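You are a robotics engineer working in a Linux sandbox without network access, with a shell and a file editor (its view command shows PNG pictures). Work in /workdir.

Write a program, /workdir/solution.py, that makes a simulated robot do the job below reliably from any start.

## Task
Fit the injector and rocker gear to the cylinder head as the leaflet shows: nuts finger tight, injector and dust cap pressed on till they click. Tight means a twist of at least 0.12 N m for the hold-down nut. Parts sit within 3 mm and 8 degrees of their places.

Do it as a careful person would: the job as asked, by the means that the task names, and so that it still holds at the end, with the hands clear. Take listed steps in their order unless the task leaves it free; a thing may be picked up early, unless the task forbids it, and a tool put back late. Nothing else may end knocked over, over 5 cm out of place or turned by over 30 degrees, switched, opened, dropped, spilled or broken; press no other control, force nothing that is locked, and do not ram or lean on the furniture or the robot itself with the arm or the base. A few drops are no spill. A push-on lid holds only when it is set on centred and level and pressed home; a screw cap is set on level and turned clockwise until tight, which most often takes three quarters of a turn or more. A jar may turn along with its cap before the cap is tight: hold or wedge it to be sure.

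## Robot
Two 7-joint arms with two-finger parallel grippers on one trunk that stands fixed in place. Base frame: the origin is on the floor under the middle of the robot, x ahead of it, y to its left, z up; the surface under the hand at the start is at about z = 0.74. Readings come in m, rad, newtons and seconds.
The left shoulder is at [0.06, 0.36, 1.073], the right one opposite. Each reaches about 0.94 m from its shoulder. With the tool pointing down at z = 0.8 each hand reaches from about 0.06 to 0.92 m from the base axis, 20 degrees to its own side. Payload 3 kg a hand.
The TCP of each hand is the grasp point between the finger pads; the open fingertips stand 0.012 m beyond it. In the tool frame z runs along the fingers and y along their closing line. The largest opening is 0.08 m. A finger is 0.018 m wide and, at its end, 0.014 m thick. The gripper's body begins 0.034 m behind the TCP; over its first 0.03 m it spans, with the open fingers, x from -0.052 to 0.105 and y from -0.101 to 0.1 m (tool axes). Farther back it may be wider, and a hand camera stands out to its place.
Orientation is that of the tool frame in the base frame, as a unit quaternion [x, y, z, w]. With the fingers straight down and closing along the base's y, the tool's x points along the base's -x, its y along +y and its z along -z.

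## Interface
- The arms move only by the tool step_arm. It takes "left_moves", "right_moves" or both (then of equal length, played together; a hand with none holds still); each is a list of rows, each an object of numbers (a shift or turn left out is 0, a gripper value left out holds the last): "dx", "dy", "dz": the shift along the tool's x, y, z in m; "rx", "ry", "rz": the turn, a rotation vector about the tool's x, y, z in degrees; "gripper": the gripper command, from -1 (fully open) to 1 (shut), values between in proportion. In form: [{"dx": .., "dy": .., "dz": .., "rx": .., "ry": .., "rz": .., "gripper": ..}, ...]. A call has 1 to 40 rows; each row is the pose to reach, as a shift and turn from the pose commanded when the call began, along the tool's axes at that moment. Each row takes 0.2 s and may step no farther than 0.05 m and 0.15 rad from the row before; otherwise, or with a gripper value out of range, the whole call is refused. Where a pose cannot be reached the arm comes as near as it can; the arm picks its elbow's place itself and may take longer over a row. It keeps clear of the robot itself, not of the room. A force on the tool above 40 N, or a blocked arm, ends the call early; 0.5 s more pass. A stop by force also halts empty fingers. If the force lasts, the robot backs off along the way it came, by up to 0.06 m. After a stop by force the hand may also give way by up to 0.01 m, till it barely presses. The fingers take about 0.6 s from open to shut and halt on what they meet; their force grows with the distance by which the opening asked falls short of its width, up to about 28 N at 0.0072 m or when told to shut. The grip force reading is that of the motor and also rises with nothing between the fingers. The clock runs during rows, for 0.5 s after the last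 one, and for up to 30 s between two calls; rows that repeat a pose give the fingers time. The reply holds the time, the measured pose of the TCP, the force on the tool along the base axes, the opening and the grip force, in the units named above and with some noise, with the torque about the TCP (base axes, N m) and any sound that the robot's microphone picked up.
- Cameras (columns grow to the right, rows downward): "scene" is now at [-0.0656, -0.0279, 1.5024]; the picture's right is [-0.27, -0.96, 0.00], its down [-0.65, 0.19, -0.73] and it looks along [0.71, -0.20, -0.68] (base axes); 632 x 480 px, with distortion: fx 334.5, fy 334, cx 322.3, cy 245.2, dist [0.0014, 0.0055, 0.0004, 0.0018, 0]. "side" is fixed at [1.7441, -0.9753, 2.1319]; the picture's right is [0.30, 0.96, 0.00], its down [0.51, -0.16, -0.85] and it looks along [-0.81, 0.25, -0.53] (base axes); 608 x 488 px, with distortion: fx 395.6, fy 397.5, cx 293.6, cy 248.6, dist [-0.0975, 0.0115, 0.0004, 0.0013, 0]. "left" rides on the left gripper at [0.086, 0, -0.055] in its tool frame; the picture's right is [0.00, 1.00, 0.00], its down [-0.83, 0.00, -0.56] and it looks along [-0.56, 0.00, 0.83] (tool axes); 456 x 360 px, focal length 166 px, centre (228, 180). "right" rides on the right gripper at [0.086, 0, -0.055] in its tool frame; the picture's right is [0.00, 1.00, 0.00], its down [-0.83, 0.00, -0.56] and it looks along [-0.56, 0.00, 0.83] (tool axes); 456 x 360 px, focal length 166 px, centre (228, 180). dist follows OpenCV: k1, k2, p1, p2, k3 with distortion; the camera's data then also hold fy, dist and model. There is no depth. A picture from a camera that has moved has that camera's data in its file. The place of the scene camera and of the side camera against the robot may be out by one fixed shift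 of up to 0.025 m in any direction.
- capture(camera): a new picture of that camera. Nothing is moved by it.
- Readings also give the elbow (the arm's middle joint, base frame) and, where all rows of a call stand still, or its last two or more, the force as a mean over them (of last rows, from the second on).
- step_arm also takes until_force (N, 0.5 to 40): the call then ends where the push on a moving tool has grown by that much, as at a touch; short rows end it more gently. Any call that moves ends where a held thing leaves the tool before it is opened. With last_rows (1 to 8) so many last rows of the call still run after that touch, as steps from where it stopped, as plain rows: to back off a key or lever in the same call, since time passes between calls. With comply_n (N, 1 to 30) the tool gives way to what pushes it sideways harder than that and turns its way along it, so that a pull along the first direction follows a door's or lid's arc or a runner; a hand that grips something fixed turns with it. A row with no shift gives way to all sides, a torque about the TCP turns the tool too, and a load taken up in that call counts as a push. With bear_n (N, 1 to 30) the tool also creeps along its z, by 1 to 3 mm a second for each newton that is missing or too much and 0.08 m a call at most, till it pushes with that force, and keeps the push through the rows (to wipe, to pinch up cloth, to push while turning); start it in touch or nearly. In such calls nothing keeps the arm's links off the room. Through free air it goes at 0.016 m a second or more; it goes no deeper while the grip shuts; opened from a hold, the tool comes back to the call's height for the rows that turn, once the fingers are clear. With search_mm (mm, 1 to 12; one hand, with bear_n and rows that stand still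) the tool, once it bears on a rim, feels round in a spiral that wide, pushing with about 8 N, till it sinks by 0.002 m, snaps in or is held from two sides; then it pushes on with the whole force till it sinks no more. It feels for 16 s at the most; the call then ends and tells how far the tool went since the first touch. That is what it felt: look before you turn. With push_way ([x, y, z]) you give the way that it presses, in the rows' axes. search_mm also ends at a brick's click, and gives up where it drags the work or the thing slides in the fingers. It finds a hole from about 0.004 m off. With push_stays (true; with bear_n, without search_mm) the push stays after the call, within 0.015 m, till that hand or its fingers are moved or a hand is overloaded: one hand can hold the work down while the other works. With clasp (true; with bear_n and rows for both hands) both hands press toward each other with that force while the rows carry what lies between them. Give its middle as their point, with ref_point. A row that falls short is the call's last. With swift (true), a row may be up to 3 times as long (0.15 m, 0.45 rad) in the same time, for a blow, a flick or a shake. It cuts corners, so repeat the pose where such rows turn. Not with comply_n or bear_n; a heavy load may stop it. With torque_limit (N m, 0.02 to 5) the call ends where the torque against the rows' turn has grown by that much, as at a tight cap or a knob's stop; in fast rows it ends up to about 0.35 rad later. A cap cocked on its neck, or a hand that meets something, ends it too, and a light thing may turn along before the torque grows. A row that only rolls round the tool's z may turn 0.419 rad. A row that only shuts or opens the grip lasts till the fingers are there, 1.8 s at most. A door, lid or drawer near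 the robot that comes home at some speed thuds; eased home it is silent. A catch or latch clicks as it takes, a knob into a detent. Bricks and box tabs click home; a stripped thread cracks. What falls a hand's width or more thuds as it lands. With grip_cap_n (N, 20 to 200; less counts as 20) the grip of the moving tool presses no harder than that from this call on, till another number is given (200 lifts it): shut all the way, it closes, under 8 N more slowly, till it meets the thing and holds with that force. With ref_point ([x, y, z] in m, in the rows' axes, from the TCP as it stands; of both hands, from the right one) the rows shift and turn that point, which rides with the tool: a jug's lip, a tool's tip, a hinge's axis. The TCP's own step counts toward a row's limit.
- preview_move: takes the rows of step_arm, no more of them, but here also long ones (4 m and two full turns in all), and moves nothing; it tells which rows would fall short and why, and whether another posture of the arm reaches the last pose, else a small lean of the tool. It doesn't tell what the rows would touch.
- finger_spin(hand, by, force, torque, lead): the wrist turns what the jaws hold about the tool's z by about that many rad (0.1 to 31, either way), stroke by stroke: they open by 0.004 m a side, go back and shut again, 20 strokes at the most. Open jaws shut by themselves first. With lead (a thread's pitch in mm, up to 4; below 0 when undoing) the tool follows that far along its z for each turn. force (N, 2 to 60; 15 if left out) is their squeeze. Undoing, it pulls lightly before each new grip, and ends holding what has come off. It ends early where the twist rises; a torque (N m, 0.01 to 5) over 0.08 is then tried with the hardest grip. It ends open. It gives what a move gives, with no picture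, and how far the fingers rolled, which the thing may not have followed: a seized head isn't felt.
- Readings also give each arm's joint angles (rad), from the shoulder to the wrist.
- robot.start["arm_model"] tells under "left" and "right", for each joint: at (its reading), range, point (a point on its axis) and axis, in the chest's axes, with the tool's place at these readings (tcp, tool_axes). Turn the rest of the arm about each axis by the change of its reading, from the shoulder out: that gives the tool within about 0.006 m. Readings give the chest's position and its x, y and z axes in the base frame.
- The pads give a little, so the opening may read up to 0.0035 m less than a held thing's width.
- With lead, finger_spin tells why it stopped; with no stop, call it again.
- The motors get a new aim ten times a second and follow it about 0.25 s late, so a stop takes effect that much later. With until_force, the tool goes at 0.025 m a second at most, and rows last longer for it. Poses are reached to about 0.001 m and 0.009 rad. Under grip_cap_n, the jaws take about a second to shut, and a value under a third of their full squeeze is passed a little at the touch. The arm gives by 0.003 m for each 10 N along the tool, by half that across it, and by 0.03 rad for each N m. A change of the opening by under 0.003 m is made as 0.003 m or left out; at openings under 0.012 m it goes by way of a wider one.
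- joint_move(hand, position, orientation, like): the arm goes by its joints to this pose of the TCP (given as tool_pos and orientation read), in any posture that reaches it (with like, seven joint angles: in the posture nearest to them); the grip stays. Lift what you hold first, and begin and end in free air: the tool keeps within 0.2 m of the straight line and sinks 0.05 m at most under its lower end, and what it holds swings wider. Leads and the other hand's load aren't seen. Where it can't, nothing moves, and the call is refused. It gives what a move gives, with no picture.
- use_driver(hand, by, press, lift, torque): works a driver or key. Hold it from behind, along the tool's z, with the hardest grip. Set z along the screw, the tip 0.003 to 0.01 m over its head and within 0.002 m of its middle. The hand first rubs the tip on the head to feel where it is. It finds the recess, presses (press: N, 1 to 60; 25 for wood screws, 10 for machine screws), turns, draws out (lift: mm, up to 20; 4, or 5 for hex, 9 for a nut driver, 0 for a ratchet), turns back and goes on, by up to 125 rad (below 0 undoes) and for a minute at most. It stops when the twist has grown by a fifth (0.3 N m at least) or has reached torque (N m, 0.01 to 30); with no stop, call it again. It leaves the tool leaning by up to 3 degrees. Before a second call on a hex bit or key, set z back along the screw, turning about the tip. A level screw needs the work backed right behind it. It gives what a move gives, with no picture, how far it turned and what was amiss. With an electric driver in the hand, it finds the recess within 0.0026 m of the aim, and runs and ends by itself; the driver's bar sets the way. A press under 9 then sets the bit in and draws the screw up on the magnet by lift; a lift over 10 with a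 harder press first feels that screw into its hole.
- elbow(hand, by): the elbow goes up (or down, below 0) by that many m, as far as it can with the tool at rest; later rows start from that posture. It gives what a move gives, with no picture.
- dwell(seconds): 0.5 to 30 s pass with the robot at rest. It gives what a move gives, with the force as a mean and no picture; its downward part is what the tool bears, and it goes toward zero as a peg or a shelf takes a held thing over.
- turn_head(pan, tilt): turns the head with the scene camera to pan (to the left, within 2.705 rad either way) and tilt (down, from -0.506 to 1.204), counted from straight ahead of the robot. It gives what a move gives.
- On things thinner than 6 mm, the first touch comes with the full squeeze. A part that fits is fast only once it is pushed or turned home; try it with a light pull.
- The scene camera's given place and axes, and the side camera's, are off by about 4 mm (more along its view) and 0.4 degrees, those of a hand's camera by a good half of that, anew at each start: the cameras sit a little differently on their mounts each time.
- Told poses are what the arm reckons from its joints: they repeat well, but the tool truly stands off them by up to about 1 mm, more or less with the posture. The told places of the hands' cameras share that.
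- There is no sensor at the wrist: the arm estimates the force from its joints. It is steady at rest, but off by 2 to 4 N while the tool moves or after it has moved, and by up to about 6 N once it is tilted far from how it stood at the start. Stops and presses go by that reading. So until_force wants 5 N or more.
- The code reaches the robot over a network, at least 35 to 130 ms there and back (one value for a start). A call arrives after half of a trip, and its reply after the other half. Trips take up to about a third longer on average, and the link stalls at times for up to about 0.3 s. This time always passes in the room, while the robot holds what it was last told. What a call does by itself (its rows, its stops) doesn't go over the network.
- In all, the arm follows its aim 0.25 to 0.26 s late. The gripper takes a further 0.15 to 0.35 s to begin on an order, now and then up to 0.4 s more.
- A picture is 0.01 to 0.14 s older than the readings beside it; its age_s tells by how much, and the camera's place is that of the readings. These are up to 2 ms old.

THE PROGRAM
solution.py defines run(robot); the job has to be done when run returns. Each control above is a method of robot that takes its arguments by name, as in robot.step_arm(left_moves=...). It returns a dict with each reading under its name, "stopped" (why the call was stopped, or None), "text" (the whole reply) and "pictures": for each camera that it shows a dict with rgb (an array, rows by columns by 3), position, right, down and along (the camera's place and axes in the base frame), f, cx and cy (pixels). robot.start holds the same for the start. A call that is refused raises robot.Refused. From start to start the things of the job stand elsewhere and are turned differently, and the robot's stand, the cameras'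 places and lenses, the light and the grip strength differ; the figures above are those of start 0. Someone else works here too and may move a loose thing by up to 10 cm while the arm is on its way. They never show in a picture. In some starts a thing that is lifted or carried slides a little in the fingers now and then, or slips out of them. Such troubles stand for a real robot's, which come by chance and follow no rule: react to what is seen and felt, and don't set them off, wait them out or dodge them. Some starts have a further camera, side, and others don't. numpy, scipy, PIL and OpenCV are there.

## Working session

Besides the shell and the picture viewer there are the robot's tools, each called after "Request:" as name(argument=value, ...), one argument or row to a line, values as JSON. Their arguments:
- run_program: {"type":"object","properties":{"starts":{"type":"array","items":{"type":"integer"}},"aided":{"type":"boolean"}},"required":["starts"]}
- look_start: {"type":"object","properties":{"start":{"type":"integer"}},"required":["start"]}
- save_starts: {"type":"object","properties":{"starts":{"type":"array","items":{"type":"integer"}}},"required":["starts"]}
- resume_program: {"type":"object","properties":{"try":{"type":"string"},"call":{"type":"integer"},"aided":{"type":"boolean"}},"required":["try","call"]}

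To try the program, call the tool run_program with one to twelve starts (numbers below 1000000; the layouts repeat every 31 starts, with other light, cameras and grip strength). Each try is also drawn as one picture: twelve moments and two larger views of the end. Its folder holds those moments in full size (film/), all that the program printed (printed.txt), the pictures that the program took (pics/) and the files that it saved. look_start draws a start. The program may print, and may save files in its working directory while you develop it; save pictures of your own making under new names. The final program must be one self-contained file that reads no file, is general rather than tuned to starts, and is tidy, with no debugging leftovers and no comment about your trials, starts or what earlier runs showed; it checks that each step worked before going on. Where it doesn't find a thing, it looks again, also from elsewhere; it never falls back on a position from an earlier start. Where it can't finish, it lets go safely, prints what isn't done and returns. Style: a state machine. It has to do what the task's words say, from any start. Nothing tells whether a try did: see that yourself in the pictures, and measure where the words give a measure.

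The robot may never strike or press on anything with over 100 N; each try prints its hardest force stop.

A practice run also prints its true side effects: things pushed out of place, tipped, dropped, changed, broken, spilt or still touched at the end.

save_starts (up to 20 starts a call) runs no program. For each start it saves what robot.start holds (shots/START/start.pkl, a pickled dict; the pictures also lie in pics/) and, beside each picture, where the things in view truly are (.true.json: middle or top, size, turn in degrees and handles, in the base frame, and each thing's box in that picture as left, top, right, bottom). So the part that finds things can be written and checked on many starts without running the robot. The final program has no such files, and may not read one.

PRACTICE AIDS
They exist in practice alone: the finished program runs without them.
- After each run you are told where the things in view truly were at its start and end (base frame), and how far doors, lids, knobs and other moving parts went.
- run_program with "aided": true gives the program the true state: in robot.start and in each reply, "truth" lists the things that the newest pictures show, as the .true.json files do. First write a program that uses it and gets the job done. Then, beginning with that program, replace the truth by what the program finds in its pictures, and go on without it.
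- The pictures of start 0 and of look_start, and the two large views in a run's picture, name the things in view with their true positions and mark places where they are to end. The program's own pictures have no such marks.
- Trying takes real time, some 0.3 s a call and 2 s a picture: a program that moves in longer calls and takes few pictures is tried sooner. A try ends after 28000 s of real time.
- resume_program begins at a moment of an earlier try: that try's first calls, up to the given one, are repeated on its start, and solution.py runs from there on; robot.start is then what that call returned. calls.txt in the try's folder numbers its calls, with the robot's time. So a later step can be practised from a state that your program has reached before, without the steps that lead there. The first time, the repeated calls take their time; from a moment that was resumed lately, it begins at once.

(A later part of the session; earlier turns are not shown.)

Request:
run_program(
  starts=[229,230,233,224,235,237,239,240],
  aided=true,
)

```text
start 229: the program ran to its end; ended at 2724 s after 1281 calls; force stops 0; side effects: none; picture: runs/032_start229/film.png
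truly, at the start (base frame, m): injector clamp middle [0.594, 0.202, 0.746], turned -8.0 degrees; valve bridge middle [0.65, -0.383, 0.754], turned 95.0 degrees; long rocker arm middle [0.858, -0.342, 0.76], turned 49.0 degrees; valve bridge middle [0.805, -0.464, 0.755], turned -108.0 degrees; short rocker arm middle [0.553, -0.417, 0.755], turned -167.0 degrees; rocker pedestal middle [0.696, -0.491, 0.769], turned 82.0 degrees; new injector middle [0.69, 0.079, 0.831], turned -94.0 degrees; dust cap middle [0.458, -0.103, 0.748], turned -102.0 degrees; hold-down nut middle [0.593, -0.06, 0.754], turned 27.0 degrees; hold-down nut middle [0.486, -0.173, 0.747], turned -19.0 degrees; hold-down nut middle [0.739, 0.126, 0.751], turned -49.0 degrees; head kit board middle [0.636, 0.028, 0.788], turned -94.0 degrees
truly, at the end (base frame, m): injector clamp middle [0.609, -0.21, 0.888], turned -90.0 degrees; valve bridge middle [0.651, -0.244, 0.9], turned 90.0 degrees; long rocker arm middle [0.69, -0.176, 0.915], turned -90.0 degrees; valve bridge middle [0.628, -0.176, 0.9], turned -90.0 degrees; short rocker arm middle [0.701, -0.245, 0.915], turned -90.0 degrees; rocker pedestal middle [0.716, -0.21, 0.883], turned 89.0 degrees; new injector middle [0.64, -0.21, 0.859], turned 16.0 degrees; dust cap middle [0.621, -0.09, 0.749], turned 116.0 degrees; hold-down nut middle [0.574, -0.21, 0.9], turned -50.0 degrees; hold-down nut middle [0.716, -0.244, 0.93], turned 131.0 degrees; hold-down nut middle [0.716, -0.176, 0.93], turned -107.0 degrees
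Setback: dropped on purpose.
Setback: dropped on purpose.
Setback: dropped on purpose.
Setback: the nut does not lie as it did.
Setback: dropped on purpose.
Setback: dropped on purpose.
Setback: dropped on purpose.
Setback: dropped on purpose.
Setback: dropped on purpose.
Setback: the fingers have too little room at the nut.
Setback: dropped on purpose.
Setback: dropped on purpose.
Setback: no dust cap can be gripped where it lies.
Setback: no dust cap can be gripped where it lies.
Setback: no dust cap can be gripped where it lies.
Setback: no dust cap can be gripped where it lies.
Not done: dust cap

start 230: the program ran to its end; ended at 1949 s after 990 calls; force stops 0; side effects: none; picture: runs/032_start230/film.png
truly, at the start (base frame, m): injector clamp middle [0.473, 0.179, 0.746], turned 108.0 degrees; valve bridge middle [0.586, -0.572, 0.755], turned -81.0 degrees; long rocker arm middle [0.665, -0.366, 0.762], turned -79.0 degrees; valve bridge middle [0.637, -0.673, 0.747], turned 32.0 degrees; short rocker arm middle [0.821, -0.452, 0.755], turned 169.0 degrees; rocker pedestal middle [0.52, -0.451, 0.769], turned 118.0 degrees; new injector middle [0.687, 0.085, 0.831], turned -90.0 degrees; dust cap middle [0.784, -0.07, 0.748], turned -104.0 degrees; hold-down nut middle [0.499, -0.083, 0.747], turned -179.0 degrees; hold-down nut middle [0.507, -0.163, 0.747], turned -124.0 degrees; hold-down nut middle [0.776, 0.033, 0.747], turned 140.0 degrees; head kit board middle [0.626, -0.472, 0.749], turned -89.0 degrees; head kit board middle [0.637, 0.03, 0.788], turned -90.0 degrees
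truly, at the end (base frame, m): injector clamp middle [0.609, -0.21, 0.888], turned -90.0 degrees; valve bridge middle [0.625, -0.379, 0.775], turned -87.0 degrees; long rocker arm middle [0.665, -0.366, 0.762], turned -79.0 degrees; valve bridge middle [0.628, -0.176, 0.9], turned 90.0 degrees; short rocker arm middle [0.821, -0.452, 0.755], turned 169.0 degrees; rocker pedestal middle [0.52, -0.451, 0.769], turned 118.0 degrees; new injector middle [0.64, -0.21, 0.859], turned 105.0 degrees; dust cap middle [0.784, -0.07, 0.748], turned -104.0 degrees; hold-down nut middle [0.56, -0.159, 0.851], turned -173.0 degrees; hold-down nut middle [0.507, -0.163, 0.747], turned -124.0 degrees; hold-down nut middle [0.574, -0.21, 0.9], turned 16.0 degrees
Setback: dropped on purpose.
Setback: the clamp does not lie as it did.
Setback: dropped on purpose.
Setback: dropped on purpose.
Setback: dropped on purpose.
Setback: no bridge was found.
Setback: the bridge does not lie as it did.
Setback: no bridge was found.
Setback: the bridge does not lie as it did.
Setback: the bridge does not lie as it did.
Setback: the bridge does not lie as it did.
Setback: no bridge was found.
Not done: right bridge, pedestal, long rocker, short rocker, left rocker nut, right rocker nut, dust cap

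start 233: the program ran to its end; ended at 2496 s after 1108 calls; force stops 0; side effects: none; picture: runs/032_start233/film.png
truly, at the start (base frame, m): injector clamp middle [0.691, 0.198, 0.754], turned -149.0 degrees; valve bridge middle [0.652, -0.372, 0.755], turned -43.0 degrees; long rocker arm middle [0.588, -0.197, 0.762], turned -148.0 degrees; valve bridge middle [0.803, -0.443, 0.747], turned -40.0 degrees; short rocker arm middle [0.888, -0.244, 0.755], turned -153.0 degrees; rocker pedestal middle [0.385, -0.197, 0.761], turned -39.0 degrees; new injector middle [0.705, 0.312, 0.831], turned -83.0 degrees; dust cap middle [0.477, 0.063, 0.748], turned 70.0 degrees; hold-down nut middle [0.418, 0.138, 0.747], turned 115.0 degrees; hold-down nut middle [0.583, 0.314, 0.754], turned 19.0 degrees; hold-down nut middle [0.491, 0.157, 0.747], turned -83.0 degrees; head kit board middle [0.603, -0.266, 0.749], turned -90.0 degrees; head kit board middle [0.662, 0.251, 0.788], turned -83.0 degrees
truly, at the end (base frame, m): injector clamp middle [0.609, -0.01, 0.888], turned -90.0 degrees; valve bridge middle [0.642, -0.132, 0.747], turned 77.0 degrees; long rocker arm middle [0.588, -0.197, 0.762], turned -148.0 degrees; valve bridge middle [0.627, 0.024, 0.9], turned -90.0 degrees; short rocker arm middle [0.888, -0.244, 0.755], turned -153.0 degrees; rocker pedestal middle [0.385, -0.197, 0.761], turned -39.0 degrees; new injector middle [0.64, -0.01, 0.859], turned -104.0 degrees; dust cap middle [0.477, 0.063, 0.748], turned 70.0 degrees; hold-down nut middle [0.574, -0.01, 0.9], turned 136.0 degrees; hold-down nut middle [0.583, 0.314, 0.754], turned 19.0 degrees; hold-down nut middle [0.533, 0.049, 0.749], turned -108.0 degrees
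Setback: dropped on purpose.
Setback: no clamp was found.
Setback: the clamp does not go on.
Setback: the clamp does not go on.
Setback: the clamp does not go on.
Setback: dropped on purpose.
Setback: dropped on purpose.
Setback: dropped on purpose.
Setback: no bridge can be gripped where it lies.
Setback: no bridge can be gripped where it lies.
Setback: no bridge can be gripped where it lies.
Setback: no bridge can be gripped where it lies.
Not done: right bridge, pedestal, long rocker, short rocker, left rocker nut, right rocker nut, dust cap

start 224: the program ran to its end; ended at 2352 s after 1044 calls; force stops 0; side effects: none; picture: runs/032_start224/film.png
truly, at the start (base frame, m): injector clamp middle [0.594, 0.046, 0.754], turned -56.0 degrees; valve bridge middle [0.636, -0.288, 0.755], turned 172.0 degrees; long rocker arm middle [0.429, -0.351, 0.754], turned -173.0 degrees; valve bridge middle [0.893, -0.403, 0.747], turned 154.0 degrees; short rocker arm middle [0.46, -0.122, 0.755], turned -49.0 degrees; rocker pedestal middle [0.816, -0.168, 0.761], turned 61.0 degrees; new injector middle [0.7, 0.179, 0.831], turned -94.0 degrees; dust cap middle [0.705, 0.275, 0.748], turned 132.0 degrees; hold-down nut middle [0.432, 0.231, 0.747], turned 16.0 degrees; hold-down nut middle [0.491, -0.015, 0.747], turned 13.0 degrees; hold-down nut middle [0.729, 0.123, 0.754], turned 34.0 degrees; head kit board middle [0.646, 0.127, 0.788], turned -94.0 degrees; head kit board middle [0.645, -0.375, 0.749], turned -90.0 degrees
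truly, at the end (base frame, m): injector clamp middle [0.609, -0.11, 0.888], turned -90.0 degrees; valve bridge middle [0.627, -0.076, 0.9], turned 90.0 degrees; long rocker arm middle [0.689, -0.076, 0.915], turned -90.0 degrees; valve bridge middle [0.652, -0.144, 0.9], turned -90.0 degrees; short rocker arm middle [0.701, -0.144, 0.915], turned -90.0 degrees; rocker pedestal middle [0.716, -0.11, 0.883], turned 91.0 degrees; new injector middle [0.64, -0.11, 0.859], turned -120.0 degrees; dust cap middle [0.64, -0.11, 0.934], turned 88.0 degrees; hold-down nut middle [0.574, -0.11, 0.9], turned 18.0 degrees; hold-down nut middle [0.716, -0.144, 0.93], turned -168.0 degrees; hold-down nut middle [0.716, -0.076, 0.93], turned 13.0 degrees
Setback: dropped on purpose.
Setback: dropped on purpose.
Setback: dropped on purpose.
Setback: dropped on purpose.
Setback: the fingers have too little room at the pedestal.
Setback: dropped on purpose.
Setback: dropped on purpose.
Setback: the nut does not lie as it did.

start 235: the program ran to its end; ended at 2982 s after 1349 calls; force stops 4, the hardest at 53 N; side effects: ch pedestal was dropped, not set down; ch injector was dropped, not set down; ch rocker1 was dropped, not set down; picture: runs/032_start235/film.png
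truly, at the start (base frame, m): injector clamp middle [0.569, 0.216, 0.752], turned -162.0 degrees; valve bridge middle [0.722, -0.342, 0.747], turned 48.0 degrees; long rocker arm middle [0.625, -0.067, 0.754], turned -171.0 degrees; valve bridge middle [0.867, -0.357, 0.755], turned -147.0 degrees; short rocker arm middle [0.603, -0.257, 0.755], turned -169.0 degrees; rocker pedestal middle [0.761, -0.498, 0.768], turned 44.0 degrees; new injector middle [0.723, 0.201, 0.831], turned -94.0 degrees; dust cap middle [0.56, -0.04, 0.748], turned -170.0 degrees; hold-down nut middle [0.565, 0.133, 0.751], turned -61.0 degrees; hold-down nut middle [0.641, 0.302, 0.747], turned -32.0 degrees; hold-down nut middle [0.654, 0.259, 0.751], turned -118.0 degrees; head kit board middle [0.669, 0.15, 0.788], turned -94.0 degrees
truly, at the end (base frame, m): injector clamp middle [0.709, -0.109, 0.888], turned -90.0 degrees; valve bridge middle [0.728, -0.075, 0.9], turned 90.0 degrees; long rocker arm middle [0.79, -0.076, 0.915], turned -90.0 degrees; valve bridge middle [0.753, -0.143, 0.9], turned -90.0 degrees; short rocker arm middle [0.802, -0.143, 0.915], turned -90.0 degrees; rocker pedestal middle [0.816, -0.11, 0.883], turned 90.0 degrees; new injector middle [0.74, -0.11, 0.859], turned -135.0 degrees; dust cap middle [0.74, -0.11, 0.934], turned 71.0 degrees; hold-down nut middle [0.816, -0.076, 0.93], turned -160.0 degrees; hold-down nut middle [0.674, -0.11, 0.9], turned -46.0 degrees; hold-down nut middle [0.816, -0.144, 0.93], turned -112.0 degrees
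Setback: dropped on purpose.
Setback: dropped on purpose.
Setback: dropped on purpose.
Setback: the right arm did not get there (stopped in row 9 (right hand): the held thing left the tool; the commanded pose is now the measured one).
Setback: dropped on purpose.
Setback: the pedestal does not lie as it did.
Setback: the pedestal does not lie as it did.
Setback: the right arm did not get there (stopped in row 20 (right hand): the force on the tool passed its limit at 45 N (the readings are from after the stop); the commanded pose is now the measured one).
Setback: the right arm did not get there (stopped in row 5 (right hand): the force on the tool passed its limit at 53 N (the readings are from after the stop); the commanded pose is now the measured one).
Setback: the right arm did not get there (stopped in row 3 (right hand): the force on the tool passed its limit at 40 N (the readings are from after the stop); the commanded pose is now the measured one).
Setback: the pedestal does not lie as it did.
Setback: the right arm did not get there (stopped in row 4 (right hand): the held thing left the tool; the commanded pose is now the measured one).
Setback: the long rocker is not in the fingers.
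Setback: dropped on purpose.
Setback: the right arm did not get there (stopped in row 8 (right hand): the held thing left the tool; the commanded pose is now the measured one).
Setback: dropped on purpose.
Setback: the nut does not lie as it did.
Setback: dropped on purpose.
Setback: dropped on purpose.

start 237: the program ran to its end; ended at 2106 s after 890 calls; force stops 1, the hardest at 40 N; side effects: none; picture: runs/032_start237/film.png
truly, at the start (base frame, m): injector clamp middle [0.655, 0.259, 0.746], turned -43.0 degrees; valve bridge middle [0.493, -0.253, 0.747], turned -50.0 degrees; long rocker arm middle [0.745, -0.373, 0.763], turned -17.0 degrees; valve bridge middle [0.561, -0.394, 0.747], turned 164.0 degrees; short rocker arm middle [0.506, -0.526, 0.755], turned 170.0 degrees; rocker pedestal middle [0.852, -0.543, 0.767], turned -175.0 degrees; new injector middle [0.74, 0.145, 0.831], turned -90.0 degrees; dust cap middle [0.631, 0.049, 0.755], turned -30.0 degrees; hold-down nut middle [0.637, 0.117, 0.754], turned 8.0 degrees; hold-down nut middle [0.815, 0.155, 0.747], turned -49.0 degrees; hold-down nut middle [0.435, 0.07, 0.747], turned 69.0 degrees; head kit board middle [0.69, 0.09, 0.788], turned -90.0 degrees; head kit board middle [0.741, -0.439, 0.749], turned -100.0 degrees
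truly, at the end (base frame, m): injector clamp middle [0.659, -0.16, 0.888], turned -90.0 degrees; valve bridge middle [0.677, -0.126, 0.9], turned -91.0 degrees; long rocker arm middle [0.739, -0.125, 0.915], turned -90.0 degrees; valve bridge middle [0.703, -0.194, 0.9], turned 90.0 degrees; short rocker arm middle [0.752, -0.193, 0.915], turned -90.0 degrees; rocker pedestal middle [0.766, -0.159, 0.883], turned 90.0 degrees; new injector middle [0.69, -0.16, 0.859], turned -72.0 degrees; dust cap middle [0.69, -0.16, 0.934], turned 92.0 degrees; hold-down nut middle [0.766, -0.126, 0.93], turned 10.0 degrees; hold-down nut middle [0.766, -0.194, 0.93], turned -166.0 degrees; hold-down nut middle [0.624, -0.16, 0.9], turned 11.0 degrees
Setback: dropped on purpose.
Setback: the clamp does not go on.
Setback: dropped on purpose.
Setback: dropped on purpose.
Setback: dropped on purpose.
Setback: dropped on purpose.

start 239: the program ran to its end; ended at 2483 s after 1199 calls; force stops 1, the hardest at 40 N; side effects: none; picture: runs/032_start239/film.png
truly, at the start (base frame, m): injector clamp middle [0.602, 0.32, 0.754], turned -169.0 degrees; valve bridge middle [0.817, -0.157, 0.747], turned 92.0 degrees; long rocker arm middle [0.667, -0.25, 0.763], turned -90.0 degrees; valve bridge middle [0.482, -0.416, 0.747], turned 176.0 degrees; short rocker arm middle [0.449, -0.186, 0.755], turned -125.0 degrees; rocker pedestal middle [0.766, -0.39, 0.767], turned 38.0 degrees; new injector middle [0.693, 0.285, 0.831], turned -88.0 degrees; dust cap middle [0.502, 0.078, 0.748], turned -12.0 degrees; hold-down nut middle [0.493, 0.235, 0.747], turned 169.0 degrees; hold-down nut middle [0.66, 0.119, 0.75], turned -178.0 degrees; head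 kit board middle [0.645, 0.228, 0.788], turned -88.0 degrees; head kit board middle [0.645, -0.325, 0.749], turned -90.0 degrees
truly, at the end (base frame, m): injector clamp middle [0.609, -0.06, 0.888], turned -90.0 degrees; valve bridge middle [0.652, -0.094, 0.9], turned 90.0 degrees; long rocker arm middle [0.69, -0.026, 0.915], turned -90.0 degrees; valve bridge middle [0.628, -0.026, 0.9], turned 89.0 degrees; short rocker arm middle [0.702, -0.093, 0.915], turned -90.0 degrees; rocker pedestal middle [0.716, -0.059, 0.883], turned 90.0 degrees; new injector middle [0.64, -0.06, 0.859], turned 106.0 degrees; dust cap middle [0.64, -0.06, 0.934], turned 132.0 degrees; hold-down nut middle [0.574, -0.06, 0.9], turned 133.0 degrees; hold-down nut middle [0.716, -0.026, 0.93], turned -165.0 degrees; hold-down nut middle [0.716, -0.094, 0.93], turned 73.0 degrees
Setback: dropped on purpose.
Setback: the left arm did not get there (stopped in row 3 (left hand): the held thing left the tool; the commanded pose is now the measured one).
Setback: the clamp does not lie as it did.
Setback: dropped on purpose.
Setback: the right arm did not get there (stopped in row 3 (right hand): the held thing left the tool; the commanded pose is now the measured one).
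Setback: the right arm did not get there (stopped in row 3 (right hand): the held thing left the tool; the commanded pose is now the measured one).
Setback: the nut does not lie as it did.
Setback: the nut does not lie as it did.
Setback: dropped on purpose.
Setback: dropped on purpose.
Setback: the dust cap does not lie as it did.
Setback: dropped on purpose.

start 240: the program ran to its end; ended at 1762 s after 758 calls; force stops 1, the hardest at 40 N; side effects: none; picture: runs/032_start240/film.png
truly, at the start (base frame, m): injector clamp middle [0.595, 0.238, 0.746], turned -133.0 degrees; valve bridge middle [0.767, -0.449, 0.755], turned 135.0 degrees; long rocker arm middle [0.829, -0.269, 0.754], turned -47.0 degrees; valve bridge middle [0.837, -0.549, 0.751], turned -125.0 degrees; short rocker arm middle [0.499, -0.343, 0.755], turned -133.0 degrees; rocker pedestal middle [0.698, -0.584, 0.767], turned -68.0 degrees; new injector middle [0.69, 0.145, 0.831], turned -90.0 degrees; dust cap middle [0.532, 0.1, 0.749], turned 73.0 degrees; hold-down nut middle [0.701, 0.242, 0.747], turned 119.0 degrees; hold-down nut middle [0.444, -0.043, 0.747], turned 162.0 degrees; hold-down nut middle [0.731, 0.103, 0.754], turned -121.0 degrees; head kit board middle [0.64, 0.09, 0.788], turned -90.0 degrees
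truly, at the end (base frame, m): injector clamp middle [0.61, -0.159, 0.888], turned -90.0 degrees; valve bridge middle [0.627, -0.126, 0.9], turned 90.0 degrees; long rocker arm middle [0.689, -0.126, 0.915], turned -90.0 degrees; valve bridge middle [0.652, -0.193, 0.9], turned 90.0 degrees; short rocker arm middle [0.702, -0.194, 0.915], turned -90.0 degrees; rocker pedestal middle [0.716, -0.16, 0.883], turned -90.0 degrees; new injector middle [0.64, -0.16, 0.859], turned -44.0 degrees; dust cap middle [0.64, -0.16, 0.934], turned 101.0 degrees; hold-down nut middle [0.716, -0.126, 0.93], turned 76.0 degrees; hold-down nut middle [0.574, -0.16, 0.9], turned 73.0 degrees; hold-down nut middle [0.716, -0.194, 0.93], turned -170.0 degrees
Setback: dropped on purpose.
Setback: dropped on purpose.
Setback: dropped on purpose.
```

```bash
cd /workdir && ls && wc -l src/*.py && cat build.sh && ls runs | tail -12
```

```text
build.sh
dev
pics
runs
shots
solution.py
src
start0
view
    11 src/00_head.py
   263 src/10_geometry.py
   186 src/20_parts.py
   213 src/30_vision.py
   109 src/35_atlas.py
   166 src/37_locate.py
   240 src/40_arm.py
   282 src/50_plan.py
    94 src/55_bench.py
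    88 src/57_rake.py
   508 src/60_job.py
  2160 total
#!/bin/bash
# usage: build.sh [dev files...]  -> solution.py
cd /workdir; cat src/*.py "$@" > solution.py; python3 -c "import ast;ast.parse(open('solution.py').read())" && wc -l solution.py
031_start231
031_start232
031_start233
031_start234
032_start224
032_start229
032_start230
032_start233
032_start235
032_start237
032_start239
032_start240
```

```bash
cd /workdir && cat src/60_job.py
```

```text
# ---------------------------------------------------------------- the job

SURVEY_SPOTS = {"left": ((0.47, 0.36), (0.76, 0.36), (0.76, 0.12), (0.47, 0.12)),
                "right": ((0.47, -0.62), (0.76, -0.62), (0.76, -0.38), (0.47, -0.38), (0.47, -0.13), (0.76, -0.13))}
SURE, FAIR, FAINT = 0.75, 0.55, 0.4  # the certainty of a fit
MOST_SETBACKS, MOST_PICKS = 14, 16  # for each step
MOST_HITCHES = 3  # for each grip, and on the way to rest


class Job:
    """A state machine: each state is a method that returns the next one, or raises a Setback.

    While a part is in a hand, held is its pose in the tool's frame; local is the head's pose as last seen.
    Shunned are the tool poses of the picks tried for this step, barren the points where a pick found nothing."""

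    def __init__(self, robot):
        self.link = Link(robot)
        self.arms = [Arm(self.link, name) for name in ("left", "right")]
        self.bench = Bench()
        self.views, self.shunned, self.barren, self.stranded = [], [], [], []
        self.surveys = self.setbacks = self.hitches = 0
        self.plan = self.held = self.local = None
        self.rolled, self.tight, self.touched = 0.0, False, False

    def run(self):
        state = self.survey
        while state:
            try:
                state = state()
            except (Setback, ValueError, cv2.error) as setback:
                print(f"Setback: {setback}.")
                state = self.after_setback(state, getattr(setback, "resume", None))
        if self.bench.steps:
            print("Not done:", ", ".join(step.name for step in self.bench.steps))

    def after_setback(self, state, resume):
        self.setbacks += 1
        if state in (self.give_up, self.finish):
            return self.finish if self.setbacks < MOST_HITCHES else None
        if self.setbacks > MOST_SETBACKS:
            return self.give_up
        return resume or (state if state in (self.tighten, self.release, self.check) else self.recover)

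    @property
    def step(self):
        return self.bench.steps[0]

    @property
    def arm(self):
        return self.plan.arm

    @property
    def part(self):
        return self.plan.part

    # Getting about

    def travel(self, arm, goal, opening=None):
        """Takes one arm to the goal, once the other is out of its way."""
        for other in self.arms:
            if other.is_wrist_over():
                other.unwind()
            if other is not arm and not other.is_at(other.rest, 0.03):
                self.fly(other, other.rest)
        if arm.is_wound_up() and gap(arm.aim, goal) > 0.1:
            self.fly(arm, arm.aloft)
            arm.raise_elbow(0)
            arm.unwind()
        self.fly(arm, goal, opening)

    def fly(self, arm, goal, opening=None):
        if self.held is not None and arm is self.arm:
            relief, load = self.bench.airspace(self.part), carry(self.held, self.part.kind.skin)
        else:
            relief, load = self.bench.airspace(), NO_LOAD
        arm.move(*route(arm, goal, relief, max(opening or 0, arm.opening), load), opening=opening)

    def look_from(self, arm, tool, opening=WIDEST):
        """A view from that pose, or from one near it that is free and in easy reach."""
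        relief, outward, options = self.bench.airspace(), unit((tool[:3, 3] - arm.shoulder) * (1, 1, 0)), []
        for distance, turn in itertools.product(np.arange(-0.4, 0.2, 0.01), (0, 0.25, -0.25)):
            free = nudged(tool, np.r_[distance * outward, turn * UP])
            free = raised(free, max(relief.shortfall(arm, free, opening, NO_LOAD), 0))
            options.append((max(arm.strain(free), 5) + 30 * abs(distance) + 4 * abs(turn), free))
        cost, free = min(options, key=by_cost)
        if cost == np.inf:
            raise Setback(f"the {arm.name} arm has no place to look from")
        self.travel(arm, free, opening)
        return arm.look()

    def close_views(self, point, radius, bodies, arms):
        """Views of all about the point from two sides, by the arm that is best placed for them."""
        relief, bodies = self.bench.airspace(), nearby(bodies, point, 0.25)
        options = [(*vantages(arm, point, radius, relief, bodies), arm) for arm in arms]
        _, tools, arm = min(options, key=lambda option: option[0] + 2 * option[2].is_at(option[2].rest, 0.03))
        return [self.look_from(arm, tool) for tool in tools]

    # Finding things

    def survey(self):
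        """Looks over the whole table, each time from other sides."""
        heading = (0, 40, -40)[self.surveys % 3] * DEG
        self.surveys += 1
        self.views = [self.look_from(arm, shift(x, y, TABLE + 0.31) @ spin(z=heading) @ DOWN)
                      for arm in self.arms for x, y in SURVEY_SPOTS[arm.name]]
        calibrated = all(arm.head is not None for arm in self.arms)
        if not calibrated:
            self.bench.find_head(self.views)
        if not calibrated or self.step.kind is INJECTOR:
            self.bench.find_fixtures(self.views)
        return self.find_parts if calibrated else self.calibrate

    def calibrate(self):
        """Learns from views of the head how each camera sits on its hand."""
        centre = carry(self.bench.head, (0.01, 0, 0))
        for arm in self.arms[::-1]:
            bearing = np.arctan2(*(centre - arm.shoulder)[1::-1])
            for turn, lean, height in ((85, 0, 0.27), (0, 0, 0.26), (0, -25, 0.3), (-85, 0, 0.27), (-140, 0, 0.33)):
                tool = pose(centre + height * UP) @ spin(z=bearing + arm.side * turn * DEG) @ spin(y=lean * DEG) @ DOWN
                self.views.append(self.look_from(arm, tool @ shift(x=0.04 * bool(lean))))
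            head, support = calibrated_head(self.bench.head, [view for view in self.views if view.mount is arm.mount])
            if support < 0.25:
                raise Setback(f"the {arm.name} camera does not see the head clearly")
            arm.head, arm.clarity = head, support
        self.bench.head = self.arms[1].head
        self.bench.find_fixtures(self.views)
        return self.find_parts

    def find_parts(self):
        """Follows up the leads in the survey, until each part that is needed has been seen close up."""
        bench = self.bench
        if INJECTOR in bench.missing():
            standing = Part(INJECTOR, raised(bench.fixtures[TUBE], 12 * MM))
            fit = Scene(self.views, standing.middle, bench.bodies()).follow(standing)
            if fit.certainty > (FAIR if self.touched else FAINT):
                bench.add(standing)
        for kinds in LOOKALIKES:
            if bench.missing() & set(kinds):
                self.follow_up(bench.leads(self.views, kinds, self.odds_of_fall(kinds)), kinds)
        if not bench.missing():
            self.surveys = 0
        elif self.surveys < 3:
            return self.survey
        elif self.step.kind not in [part.kind for part in bench.parts]:
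            self.setbacks += 3
            raise Setback(f"no {self.step.kind.name} was found")
        return self.choose

    def follow_up(self, points, kinds):
        """Examines the points in turn. Doubtful finds count only if no better ones turn up, survey after survey."""
        bench, finds = self.bench, []
        for point in points:
            if not bench.is_taken(point):
                finds.append(self.examine(point, kinds))
                if finds[-1][0] > SURE:
                    bench.add(finds[-1][1])
            if not bench.missing() & set(kinds):
                return
        least = np.interp(self.surveys, (0, 1, 2, 3), (FAIR, 0.65, FAIR, 0.47))
        for certainty, part in sorted(finds, key=by_cost, reverse=True):
            if certainty > least and all(np.linalg.norm(part.middle - point) > 0.015 for point in self.barren):
                bench.add(part)

    def examine(self, point, kinds):
        """Looks closely at a point, once more if in doubt. Tells how certain it is of a part there, and the part."""
        bench, radius, best = self.bench, max(kind.size.max() for kind in kinds) / 2, (0, None)
        for _ in range(2):
            views = self.close_views(point, radius, bench.bodies(), self.arms)
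            if not views:
                break
            kind, fit = Scene(views, point, bench.bodies()).recognise(kinds, self.odds_of_fall(kinds))
            if kind not in bench.missing():
                break
            part = Part(kind, fit.frame)
            best = max(best, (fit.certainty, part), key=by_cost)
            if not FAINT < fit.certainty < SURE or np.linalg.norm(part.middle - point) < 5 * MM:
                break
            point = part.middle
        return best

    def odds_of_fall(self, kinds):
        """How readily such a part is taken to have fallen over."""
        if kinds[0].is_small or (self.touched and self.step.kind in kinds):
            return 0.9
        return 0.5 * (self.surveys > 1)

    def find_again(self):
        """Forgets where the planned part was, and looks for it on whatever lies below that place."""
        bench, kind, point = self.bench, self.part.kind, self.part.middle
        bench.parts = [part for part in bench.parts if part is not self.part]
        point[2] = min(point[2], Relief(bench.bodies()).heights(point[None], 3)[0] + kind.size[2] / 2)
        self.follow_up([point], lookalikes(kind))
        return self.survey if kind in bench.missing() else self.choose

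    # Picking a part up

    def choose(self):
        """Chooses the part, the arm and the grip for the next step."""
        if not self.bench.steps:
            return self.finish
        if len(self.shunned) >= MOST_PICKS:
            raise Setback(f"the {self.step.name} was tried too often", self.give_up)
        parts = [part for part in self.bench.parts if part.kind is self.step.kind]
        if not parts:
            return self.survey
        plan = self.plan_for_injector(*parts) if self.step.kind is INJECTOR else self.plan_for(parts)
        if not plan:
            self.bench.parts = [part for part in self.bench.parts if part not in parts]
            self.setbacks += 3
            raise Setback(f"no {self.step.kind.name} can be gripped where it lies")
        self.plan = plan
        return self.inspect

    def plan_for(self, parts, arms=None):
        plan = None
        for part in parts:
            planner = Planner(arms or self.arms, part, self.step, Relief(self.bench.bodies(part)), self.shunned)
            plan = planner.best(plan.cost if plan else Planner.DEAREST) or plan
        return plan

    def plan_for_injector(self, injector):
        """Notes the parts that no hand could reach, and prefers an arm that can push them out with the injector."""
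        bench = self.bench
        rakes = (Rake(self.arms, bench, part) for part in bench.parts if part.middle[0] > bench.head[0, 3] + 0.1
                 and part is not injector)
        rakes = [rake for rake in rakes if rake.is_needed()]
        self.stranded = 2 * [rake.part for rake in rakes]  # twice, since one may be in the way of another

        def cost_of(plan):
            return plan.cost + 50 * sum(not rake.find_path(plan.arm, inverse(plan.grip.tool)) for rake in rakes)
        return min(filter(None, (self.plan_for([injector], [arm]) for arm in self.arms)), key=cost_of, default=None)

    def inspect(self):
        """Checks from just above it that the part lies as it did."""
        arm, part, plan = self.arm, self.part, self.plan
        self.shunned.append(plan.pick)
        views = [self.look_from(arm, plan.hover @ shift(-0.05, 0, -0.05), plan.opening)]
        self.travel(arm, plan.hover, plan.opening)
        views.append(arm.look())
        fit = Scene(views, part.middle, self.bench.bodies(part)).follow(part)
        if fit.certainty < (FAIR if lean_of(part.frame) < 1 else FAINT) or gap(fit.frame, part.frame) > 6 * MM:
            raise Setback(f"the {part.kind.name} does not lie as it did", self.find_again)
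        planned, part.frame = plan.pick, fit.frame
        if not is_near(planned, plan.pick, 1.5 * MM, 3 * DEG):
            if Relief(self.bench.bodies(part)).crowding(arm, raised(plan.pick, 0.5 * MM), plan.opening) == np.inf:
                raise Setback(f"the fingers have too little room at the {part.kind.name}", self.choose)
        return self.pick

    def pick(self):
        arm, part, plan = self.arm, self.part, self.plan
        self.touched, self.hitches = True, 0
        arm.settle(plan.hover)
        if not arm.feel(plan.pick, 12):
            raise Setback(f"the fingers met something on their way to the {part.kind.name}", self.find_again)
        plan.origin = plan.pick @ inverse(plan.grip.tool)
        self.held = inverse(arm.tool) @ plan.origin
        arm.grip(0)
        if arm.opening < 2 * MM:
            self.barren.append(part.middle)
        self.check_grip()
        lift = 0.1 * part.frame[:3, 2] if part.in_tube else (0.13 if part.kind is INJECTOR else 0.03) * UP
        arm.move(pose(lift) @ arm.aim, step=0.015)
        self.see_held(arm.look())
        return self.carry_on()

    def carry_on(self):
        """The state that follows once the part is in the hand."""
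        if not self.plan.to_seat:
            return self.set_down
        return self.push_out if self.stranded else self.align

    def is_holding(self):
        if self.held is None:
            return False
        excess = self.arm.opening - self.plan.grip.width
        leeway = 3 * MM if self.plan.to_seat else 6 * MM
        return -1 * MM - leeway < excess < leeway and self.arm.reading("grasp_force") > 8

    def check_grip(self):
        if not self.is_holding():
            raise Setback(f"the {self.part.kind.name} is not in the fingers")

    def see_held(self, view):
        """Measures how the part sits in the fingers, and whether it has slid or swung in them."""
        self.check_grip()
        kind, frame = self.part.kind, view.tool @ self.held
        if hidden(view.tool, carry(frame, kind.skin), 1 * MM, [(HEAD, self.arm.head)]).mean() > 0.25:
            return
        pivot = view.tool @ shift(z=FINGERTIP - self.plan.grip.depth)
        spread = (1 * MM, 1 * MM, 0.3 * MM, 0.005, 0.02 if kind.is_small else 0.05, 0.02)
        fits = [Fit(kind.shape, frame, [view], spread, (4, 3, 2, 1.5), pivot=pivot)]
        twists = (0.12, -0.12, 0.24, -0.24, 0.4, -0.4) * (abs(self.arm.opening - self.plan.grip.width) > 1.2 * MM
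                                                          or not self.plan.grip.pinch.firm)
        swings = np.arange(-1.6, 1.6, 0.1) if kind is INJECTOR and lean_of(self.plan.origin) > 1 else ()
        starts = [(slide, turn, 0) for slide in (0, 3 * MM) for turn in (0, 0.1, -0.1)]
        for slide, turn, twist in starts + [(0, 0, twist) for twist in twists] + [(0, turn, 0) for turn in swings]:
            start = raised(pivot @ spin(0, turn, twist) @ inverse(pivot) @ frame, -slide)
            fits.append(Fit(kind.shape, start, [view], (1.5 * MM, 0.5 * MM, 2 * MM, 0.02, 0.1, 0.06 if twist else 0.02),
                            (6, 4, 3, 2, 1.5), pivot=pivot))
        fit = max(fits, key=lambda fit: fit.support * (1.25 if fit is fits[0] else 1))
        self.held = inverse(view.tool) @ fit.frame

    def set_down(self):
        """Puts the part on a roomy spot of the table, from where it can be gripped better."""
        self.put_at(self.plan.target)
        return self.find_again

    def put_back(self):
        """Returns a part that will not go on, to grip it afresh."""
        self.put_at(self.plan.origin)
        return self.find_again

    def put_at(self, frame):
        arm, height = self.arm, 0.1 if Part(self.part.kind, frame).in_tube else 15 * MM
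        self.travel(arm, raised(frame, height) @ inverse(self.held))
        self.see_held(arm.look())
        arm.feel(raised(frame, 0.5 * MM) @ inverse(self.held))
        self.let_go(8 * MM)

    def let_go(self, spare):
        """Opens the fingers and draws them up and off the part."""
        arm, part = self.arm, self.part
        if self.held is not None:
            part.frame, self.held = arm.tool @ self.held, None
        arm.grip(max(self.plan.grip.width, arm.opening * (arm.reading("grasp_force") > 8)) + spare)
        top = carry(part.frame, part.kind.shape.corners)[:, 2].max()
        arm.move(withdrawn(arm.aim, top - arm.aim[2, 3] + 0.035), step=0.015)

    def push_out(self):
        """Pushes a stranded part with the injector to where a hand can take it."""
        arm, part = self.arm, self.stranded[0]
        rake = Rake(self.arms, self.bench, part)
        for _ in range(12):
            stroke = rake.next_stroke(arm, self.held)
            if not stroke:
                break
            self.travel(arm, raised(stroke[0], Rake.LIFT))
            self.see_pushed(part, arm.look())
            stroke = rake.next_stroke(arm, self.held)
            if stroke:
                self.travel(arm, raised(stroke[0], Rake.LIFT))
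                arm.settle(raised(stroke[0], Rake.LIFT))
                if arm.feel(stroke[0]):
                    arm.feel(stroke[1])
                    part.frame = pose((arm.tool - stroke[0])[:3, 3] * Rake.STROKE / gap(*stroke)) @ part.frame
                arm.move(stroke[0], raised(stroke[0], Rake.LIFT), step=0.015)
                self.see_pushed(part, arm.look())
        self.stranded.pop(0)
        return self.carry_on()

    def see_pushed(self, part, view):
        self.see_held(view)
        bodies = self.bench.bodies(part) + [(INJECTOR.shape, view.tool @ self.held)]
        kind, fit = Scene([view], part.middle, bodies).recognise((part.kind,), 0, [(part.kind, part.frame, LEVEL, 1)])
        if kind and fit.certainty > FAIR and not self.bench.is_taken(Part(kind, fit.frame).middle, part):
            part.frame = fit.frame

    # Fitting a part

    def tool_at(self, height):
        """The tool's pose that holds the part at that height above its seat."""
        return raised(self.local @ self.plan.target, height) @ inverse(self.held)

    def height(self):
        return (self.arm.tool @ self.held)[2, 3] - (self.local @ self.plan.target)[2, 3]

    def see_head(self, views, part_frame):
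        """Measures where the head stands, as the arm sees it from here."""
        head, step = self.arm.head, self.step
        others = self.bench.bodies(self.part, self.local)[1:] + [(step.kind.shape, part_frame)]
        self.local = Fit(HEAD, head, views, (1.5 * MM, 1.5 * MM, 0.7 * MM, 0.001, 0.001, 0.003), (3, 2, 1.5, 1.5),
                         others, pivot=pose(carry(head, step.seat[:3, 3] + step.entry * UP))).frame

    def align(self):
        """Brings the part just over its seat, and corrects by what the camera sees of both."""
        arm, step = self.arm, self.step
        self.local = arm.head
        self.travel(arm, self.tool_at(step.entry + 12 * MM))
        for _ in range(4):
            view = arm.look()
            self.see_held(view)
            self.see_head([view], view.tool @ self.held)
            goal = self.tool_at(step.entry + 4 * MM)
            aligned = arm.is_at(goal, 1.2 * MM)
            arm.settle(goal)
            if aligned:
                break
        return self.insert

    def insert(self):
        """Lowers the part onto its counterpart, feeling for the hole where it catches."""
        arm, step = self.arm, self.step
        self.link.snaps = 0
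        lowest = step.rest - 2 * MM * (bool(step.finish) or not step.rest)
        for reach in (0, 3, 5):
            if reach:
                arm.bear(10, 3, search_mm=reach)
            arm.feel(raised(arm.aim, min(lowest - self.height(), 0)))
            self.check_grip()
            if self.height() < step.rest + np.clip(step.entry / 8, 2.5 * MM, 6 * MM):
                return {"press": self.press, "tighten": self.run_down, None: self.release}[step.finish]
        raise Setback(f"the {step.name} does not go on")

    def press(self):
        for _ in range(2):
            self.arm.bear(30, 15)
            if self.link.snaps:
                return self.release
        raise Setback(f"the {self.step.name} did not click")

    def run_down(self):
        """Leaves the nut to its stud."""
        self.part.frame = raised(self.local @ self.plan.target, min(self.height(), self.step.rest))
        self.held, self.rolled = None, 0.0
        return self.tighten

    def tighten(self):
        """Turns the nut a few turns at a time, with the tool over its axis, until the twist is there.

        Weak fingers ride over a tight nut's corners, so less twist is asked once it must have run down."""
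        arm, part, lowest = self.arm, self.part, (self.local @ self.plan.target)[2, 3]
        for _ in range(7):
            over_nut = arm.eased(part.frame @ SPINNING.contact) @ inverse(SPINNING.contact) @ SPINNING.tool
            if self.rolled or not arm.is_at(over_nut, 3 * MM):
                if arm.opening < SPINNING.width + 6 * MM:
                    arm.grip(SPINNING.width + 10 * MM)
                arm.settle(over_nut)
            rolled, self.tight = arm.twirl(12, float(np.interp(self.rolled, (40, 60), (0.2, 0.14))))
            self.rolled += rolled
            part.frame[2, 3] = max(part.frame[2, 3] - rolled / (2 * np.pi) * THREAD_PITCH, lowest)
            if self.tight:
                break
        return self.release

    def release(self):
        self.let_go(10 * MM if self.step.kind is NUT else 6 * MM)
        return self.check

    def see_seated(self, views):
        """The fit of the part on its seat or somewhat above it; the seat is the fit's pivot."""
        self.see_head(views, self.local @ self.plan.target)
        seat = self.local @ self.plan.target
        others, spread = self.bench.bodies(self.part, self.local), (0.5 * MM, 0.5 * MM, 3 * MM, 0.02, 0.02, 0.3)
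        fits = [Fit(self.part.kind.shape, raised(seat, height * MM) @ spin(z=turn), views, spread, (4, 3, 2, 1.5),
                    others, seat) for height, turn in ((0, 0), (4, 0), (8, 0), (14, 0), (3, 0.25), (3, -0.25))]
        return max(fits, key=lambda fit: fit.support * (1.2 if fit is fits[0] else 1))

    def sits_right(self, fit):
        turned = 0 if self.step.finish else abs(yaw_of(inverse(fit.pivot) @ fit.frame))
        is_home = gap(fit.frame, fit.pivot) < 3.5 * MM and max(lean_of(fit.frame), turned) < 6 * DEG
        return fit.certainty > FAINT and (is_home or self.step.finish == "press")

    def check(self):
        """Looks whether the part sits in its place; if it seems not to, once more from other sides."""
        arm, step = self.arm, self.step
        fit = self.see_seated([arm.look()])
        if not self.sits_right(fit):
            above, opening = arm.aim, arm.opening
            top = carry(fit.pivot, step.kind.shape.middle + step.kind.size * UP / 2)
            views = self.close_views(top, step.kind.size.max() / 2, self.bench.bodies(self.part), [arm])
            self.travel(arm, above, opening)
            if views:
                fit = max(fit, self.see_seated(views), key=lambda fit: (self.sits_right(fit), fit.certainty))
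        if fit.certainty <= FAINT:
            raise Setback(f"the {step.name} is not on the head", self.find_again)
        if not self.sits_right(fit):
            self.part.frame = raised(fit.pivot, (fit.frame - fit.pivot)[2, 3]) if step.finish else fit.frame
            raise Setback(f"the {step.name} does not sit right", self.tighten if step.finish else self.choose)
        if step.finish == "tighten" and not self.tight:
            raise Setback(f"the {step.name} is not tight", self.tighten)
        self.bench.parts.remove(self.part)
        self.bench.seated.append((self.bench.steps.pop(0), self.plan.target))
        self.shunned, self.stranded, self.setbacks, self.touched = [], [], 0, False
        return self.choose

    # Ending, well or otherwise

    def recover(self):
        """Goes on from what is now in the hand."""
        if self.is_holding():
            self.hitches += 1
            return self.carry_on() if self.hitches < MOST_HITCHES else self.put_back
        if self.held is not None:
            self.let_go(8 * MM)
            return self.find_again
        return self.choose if all(arm.head is not None for arm in self.arms) else self.survey

    def give_up(self):
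        """Puts back what is in the hand, or at least lowers it onto whatever is below."""
        self.setbacks = 0
        if self.is_holding():
            with contextlib.suppress(Setback):
                self.put_at(self.plan.origin)
        if self.is_holding():
            self.arm.feel(raised(self.arm.aim, -0.2))
            self.let_go(8 * MM)
        self.held = None
        return self.finish

    def finish(self):
        for arm in self.arms:
            self.travel(arm, arm.rest)


def run(robot):
    Job(robot).run()
```

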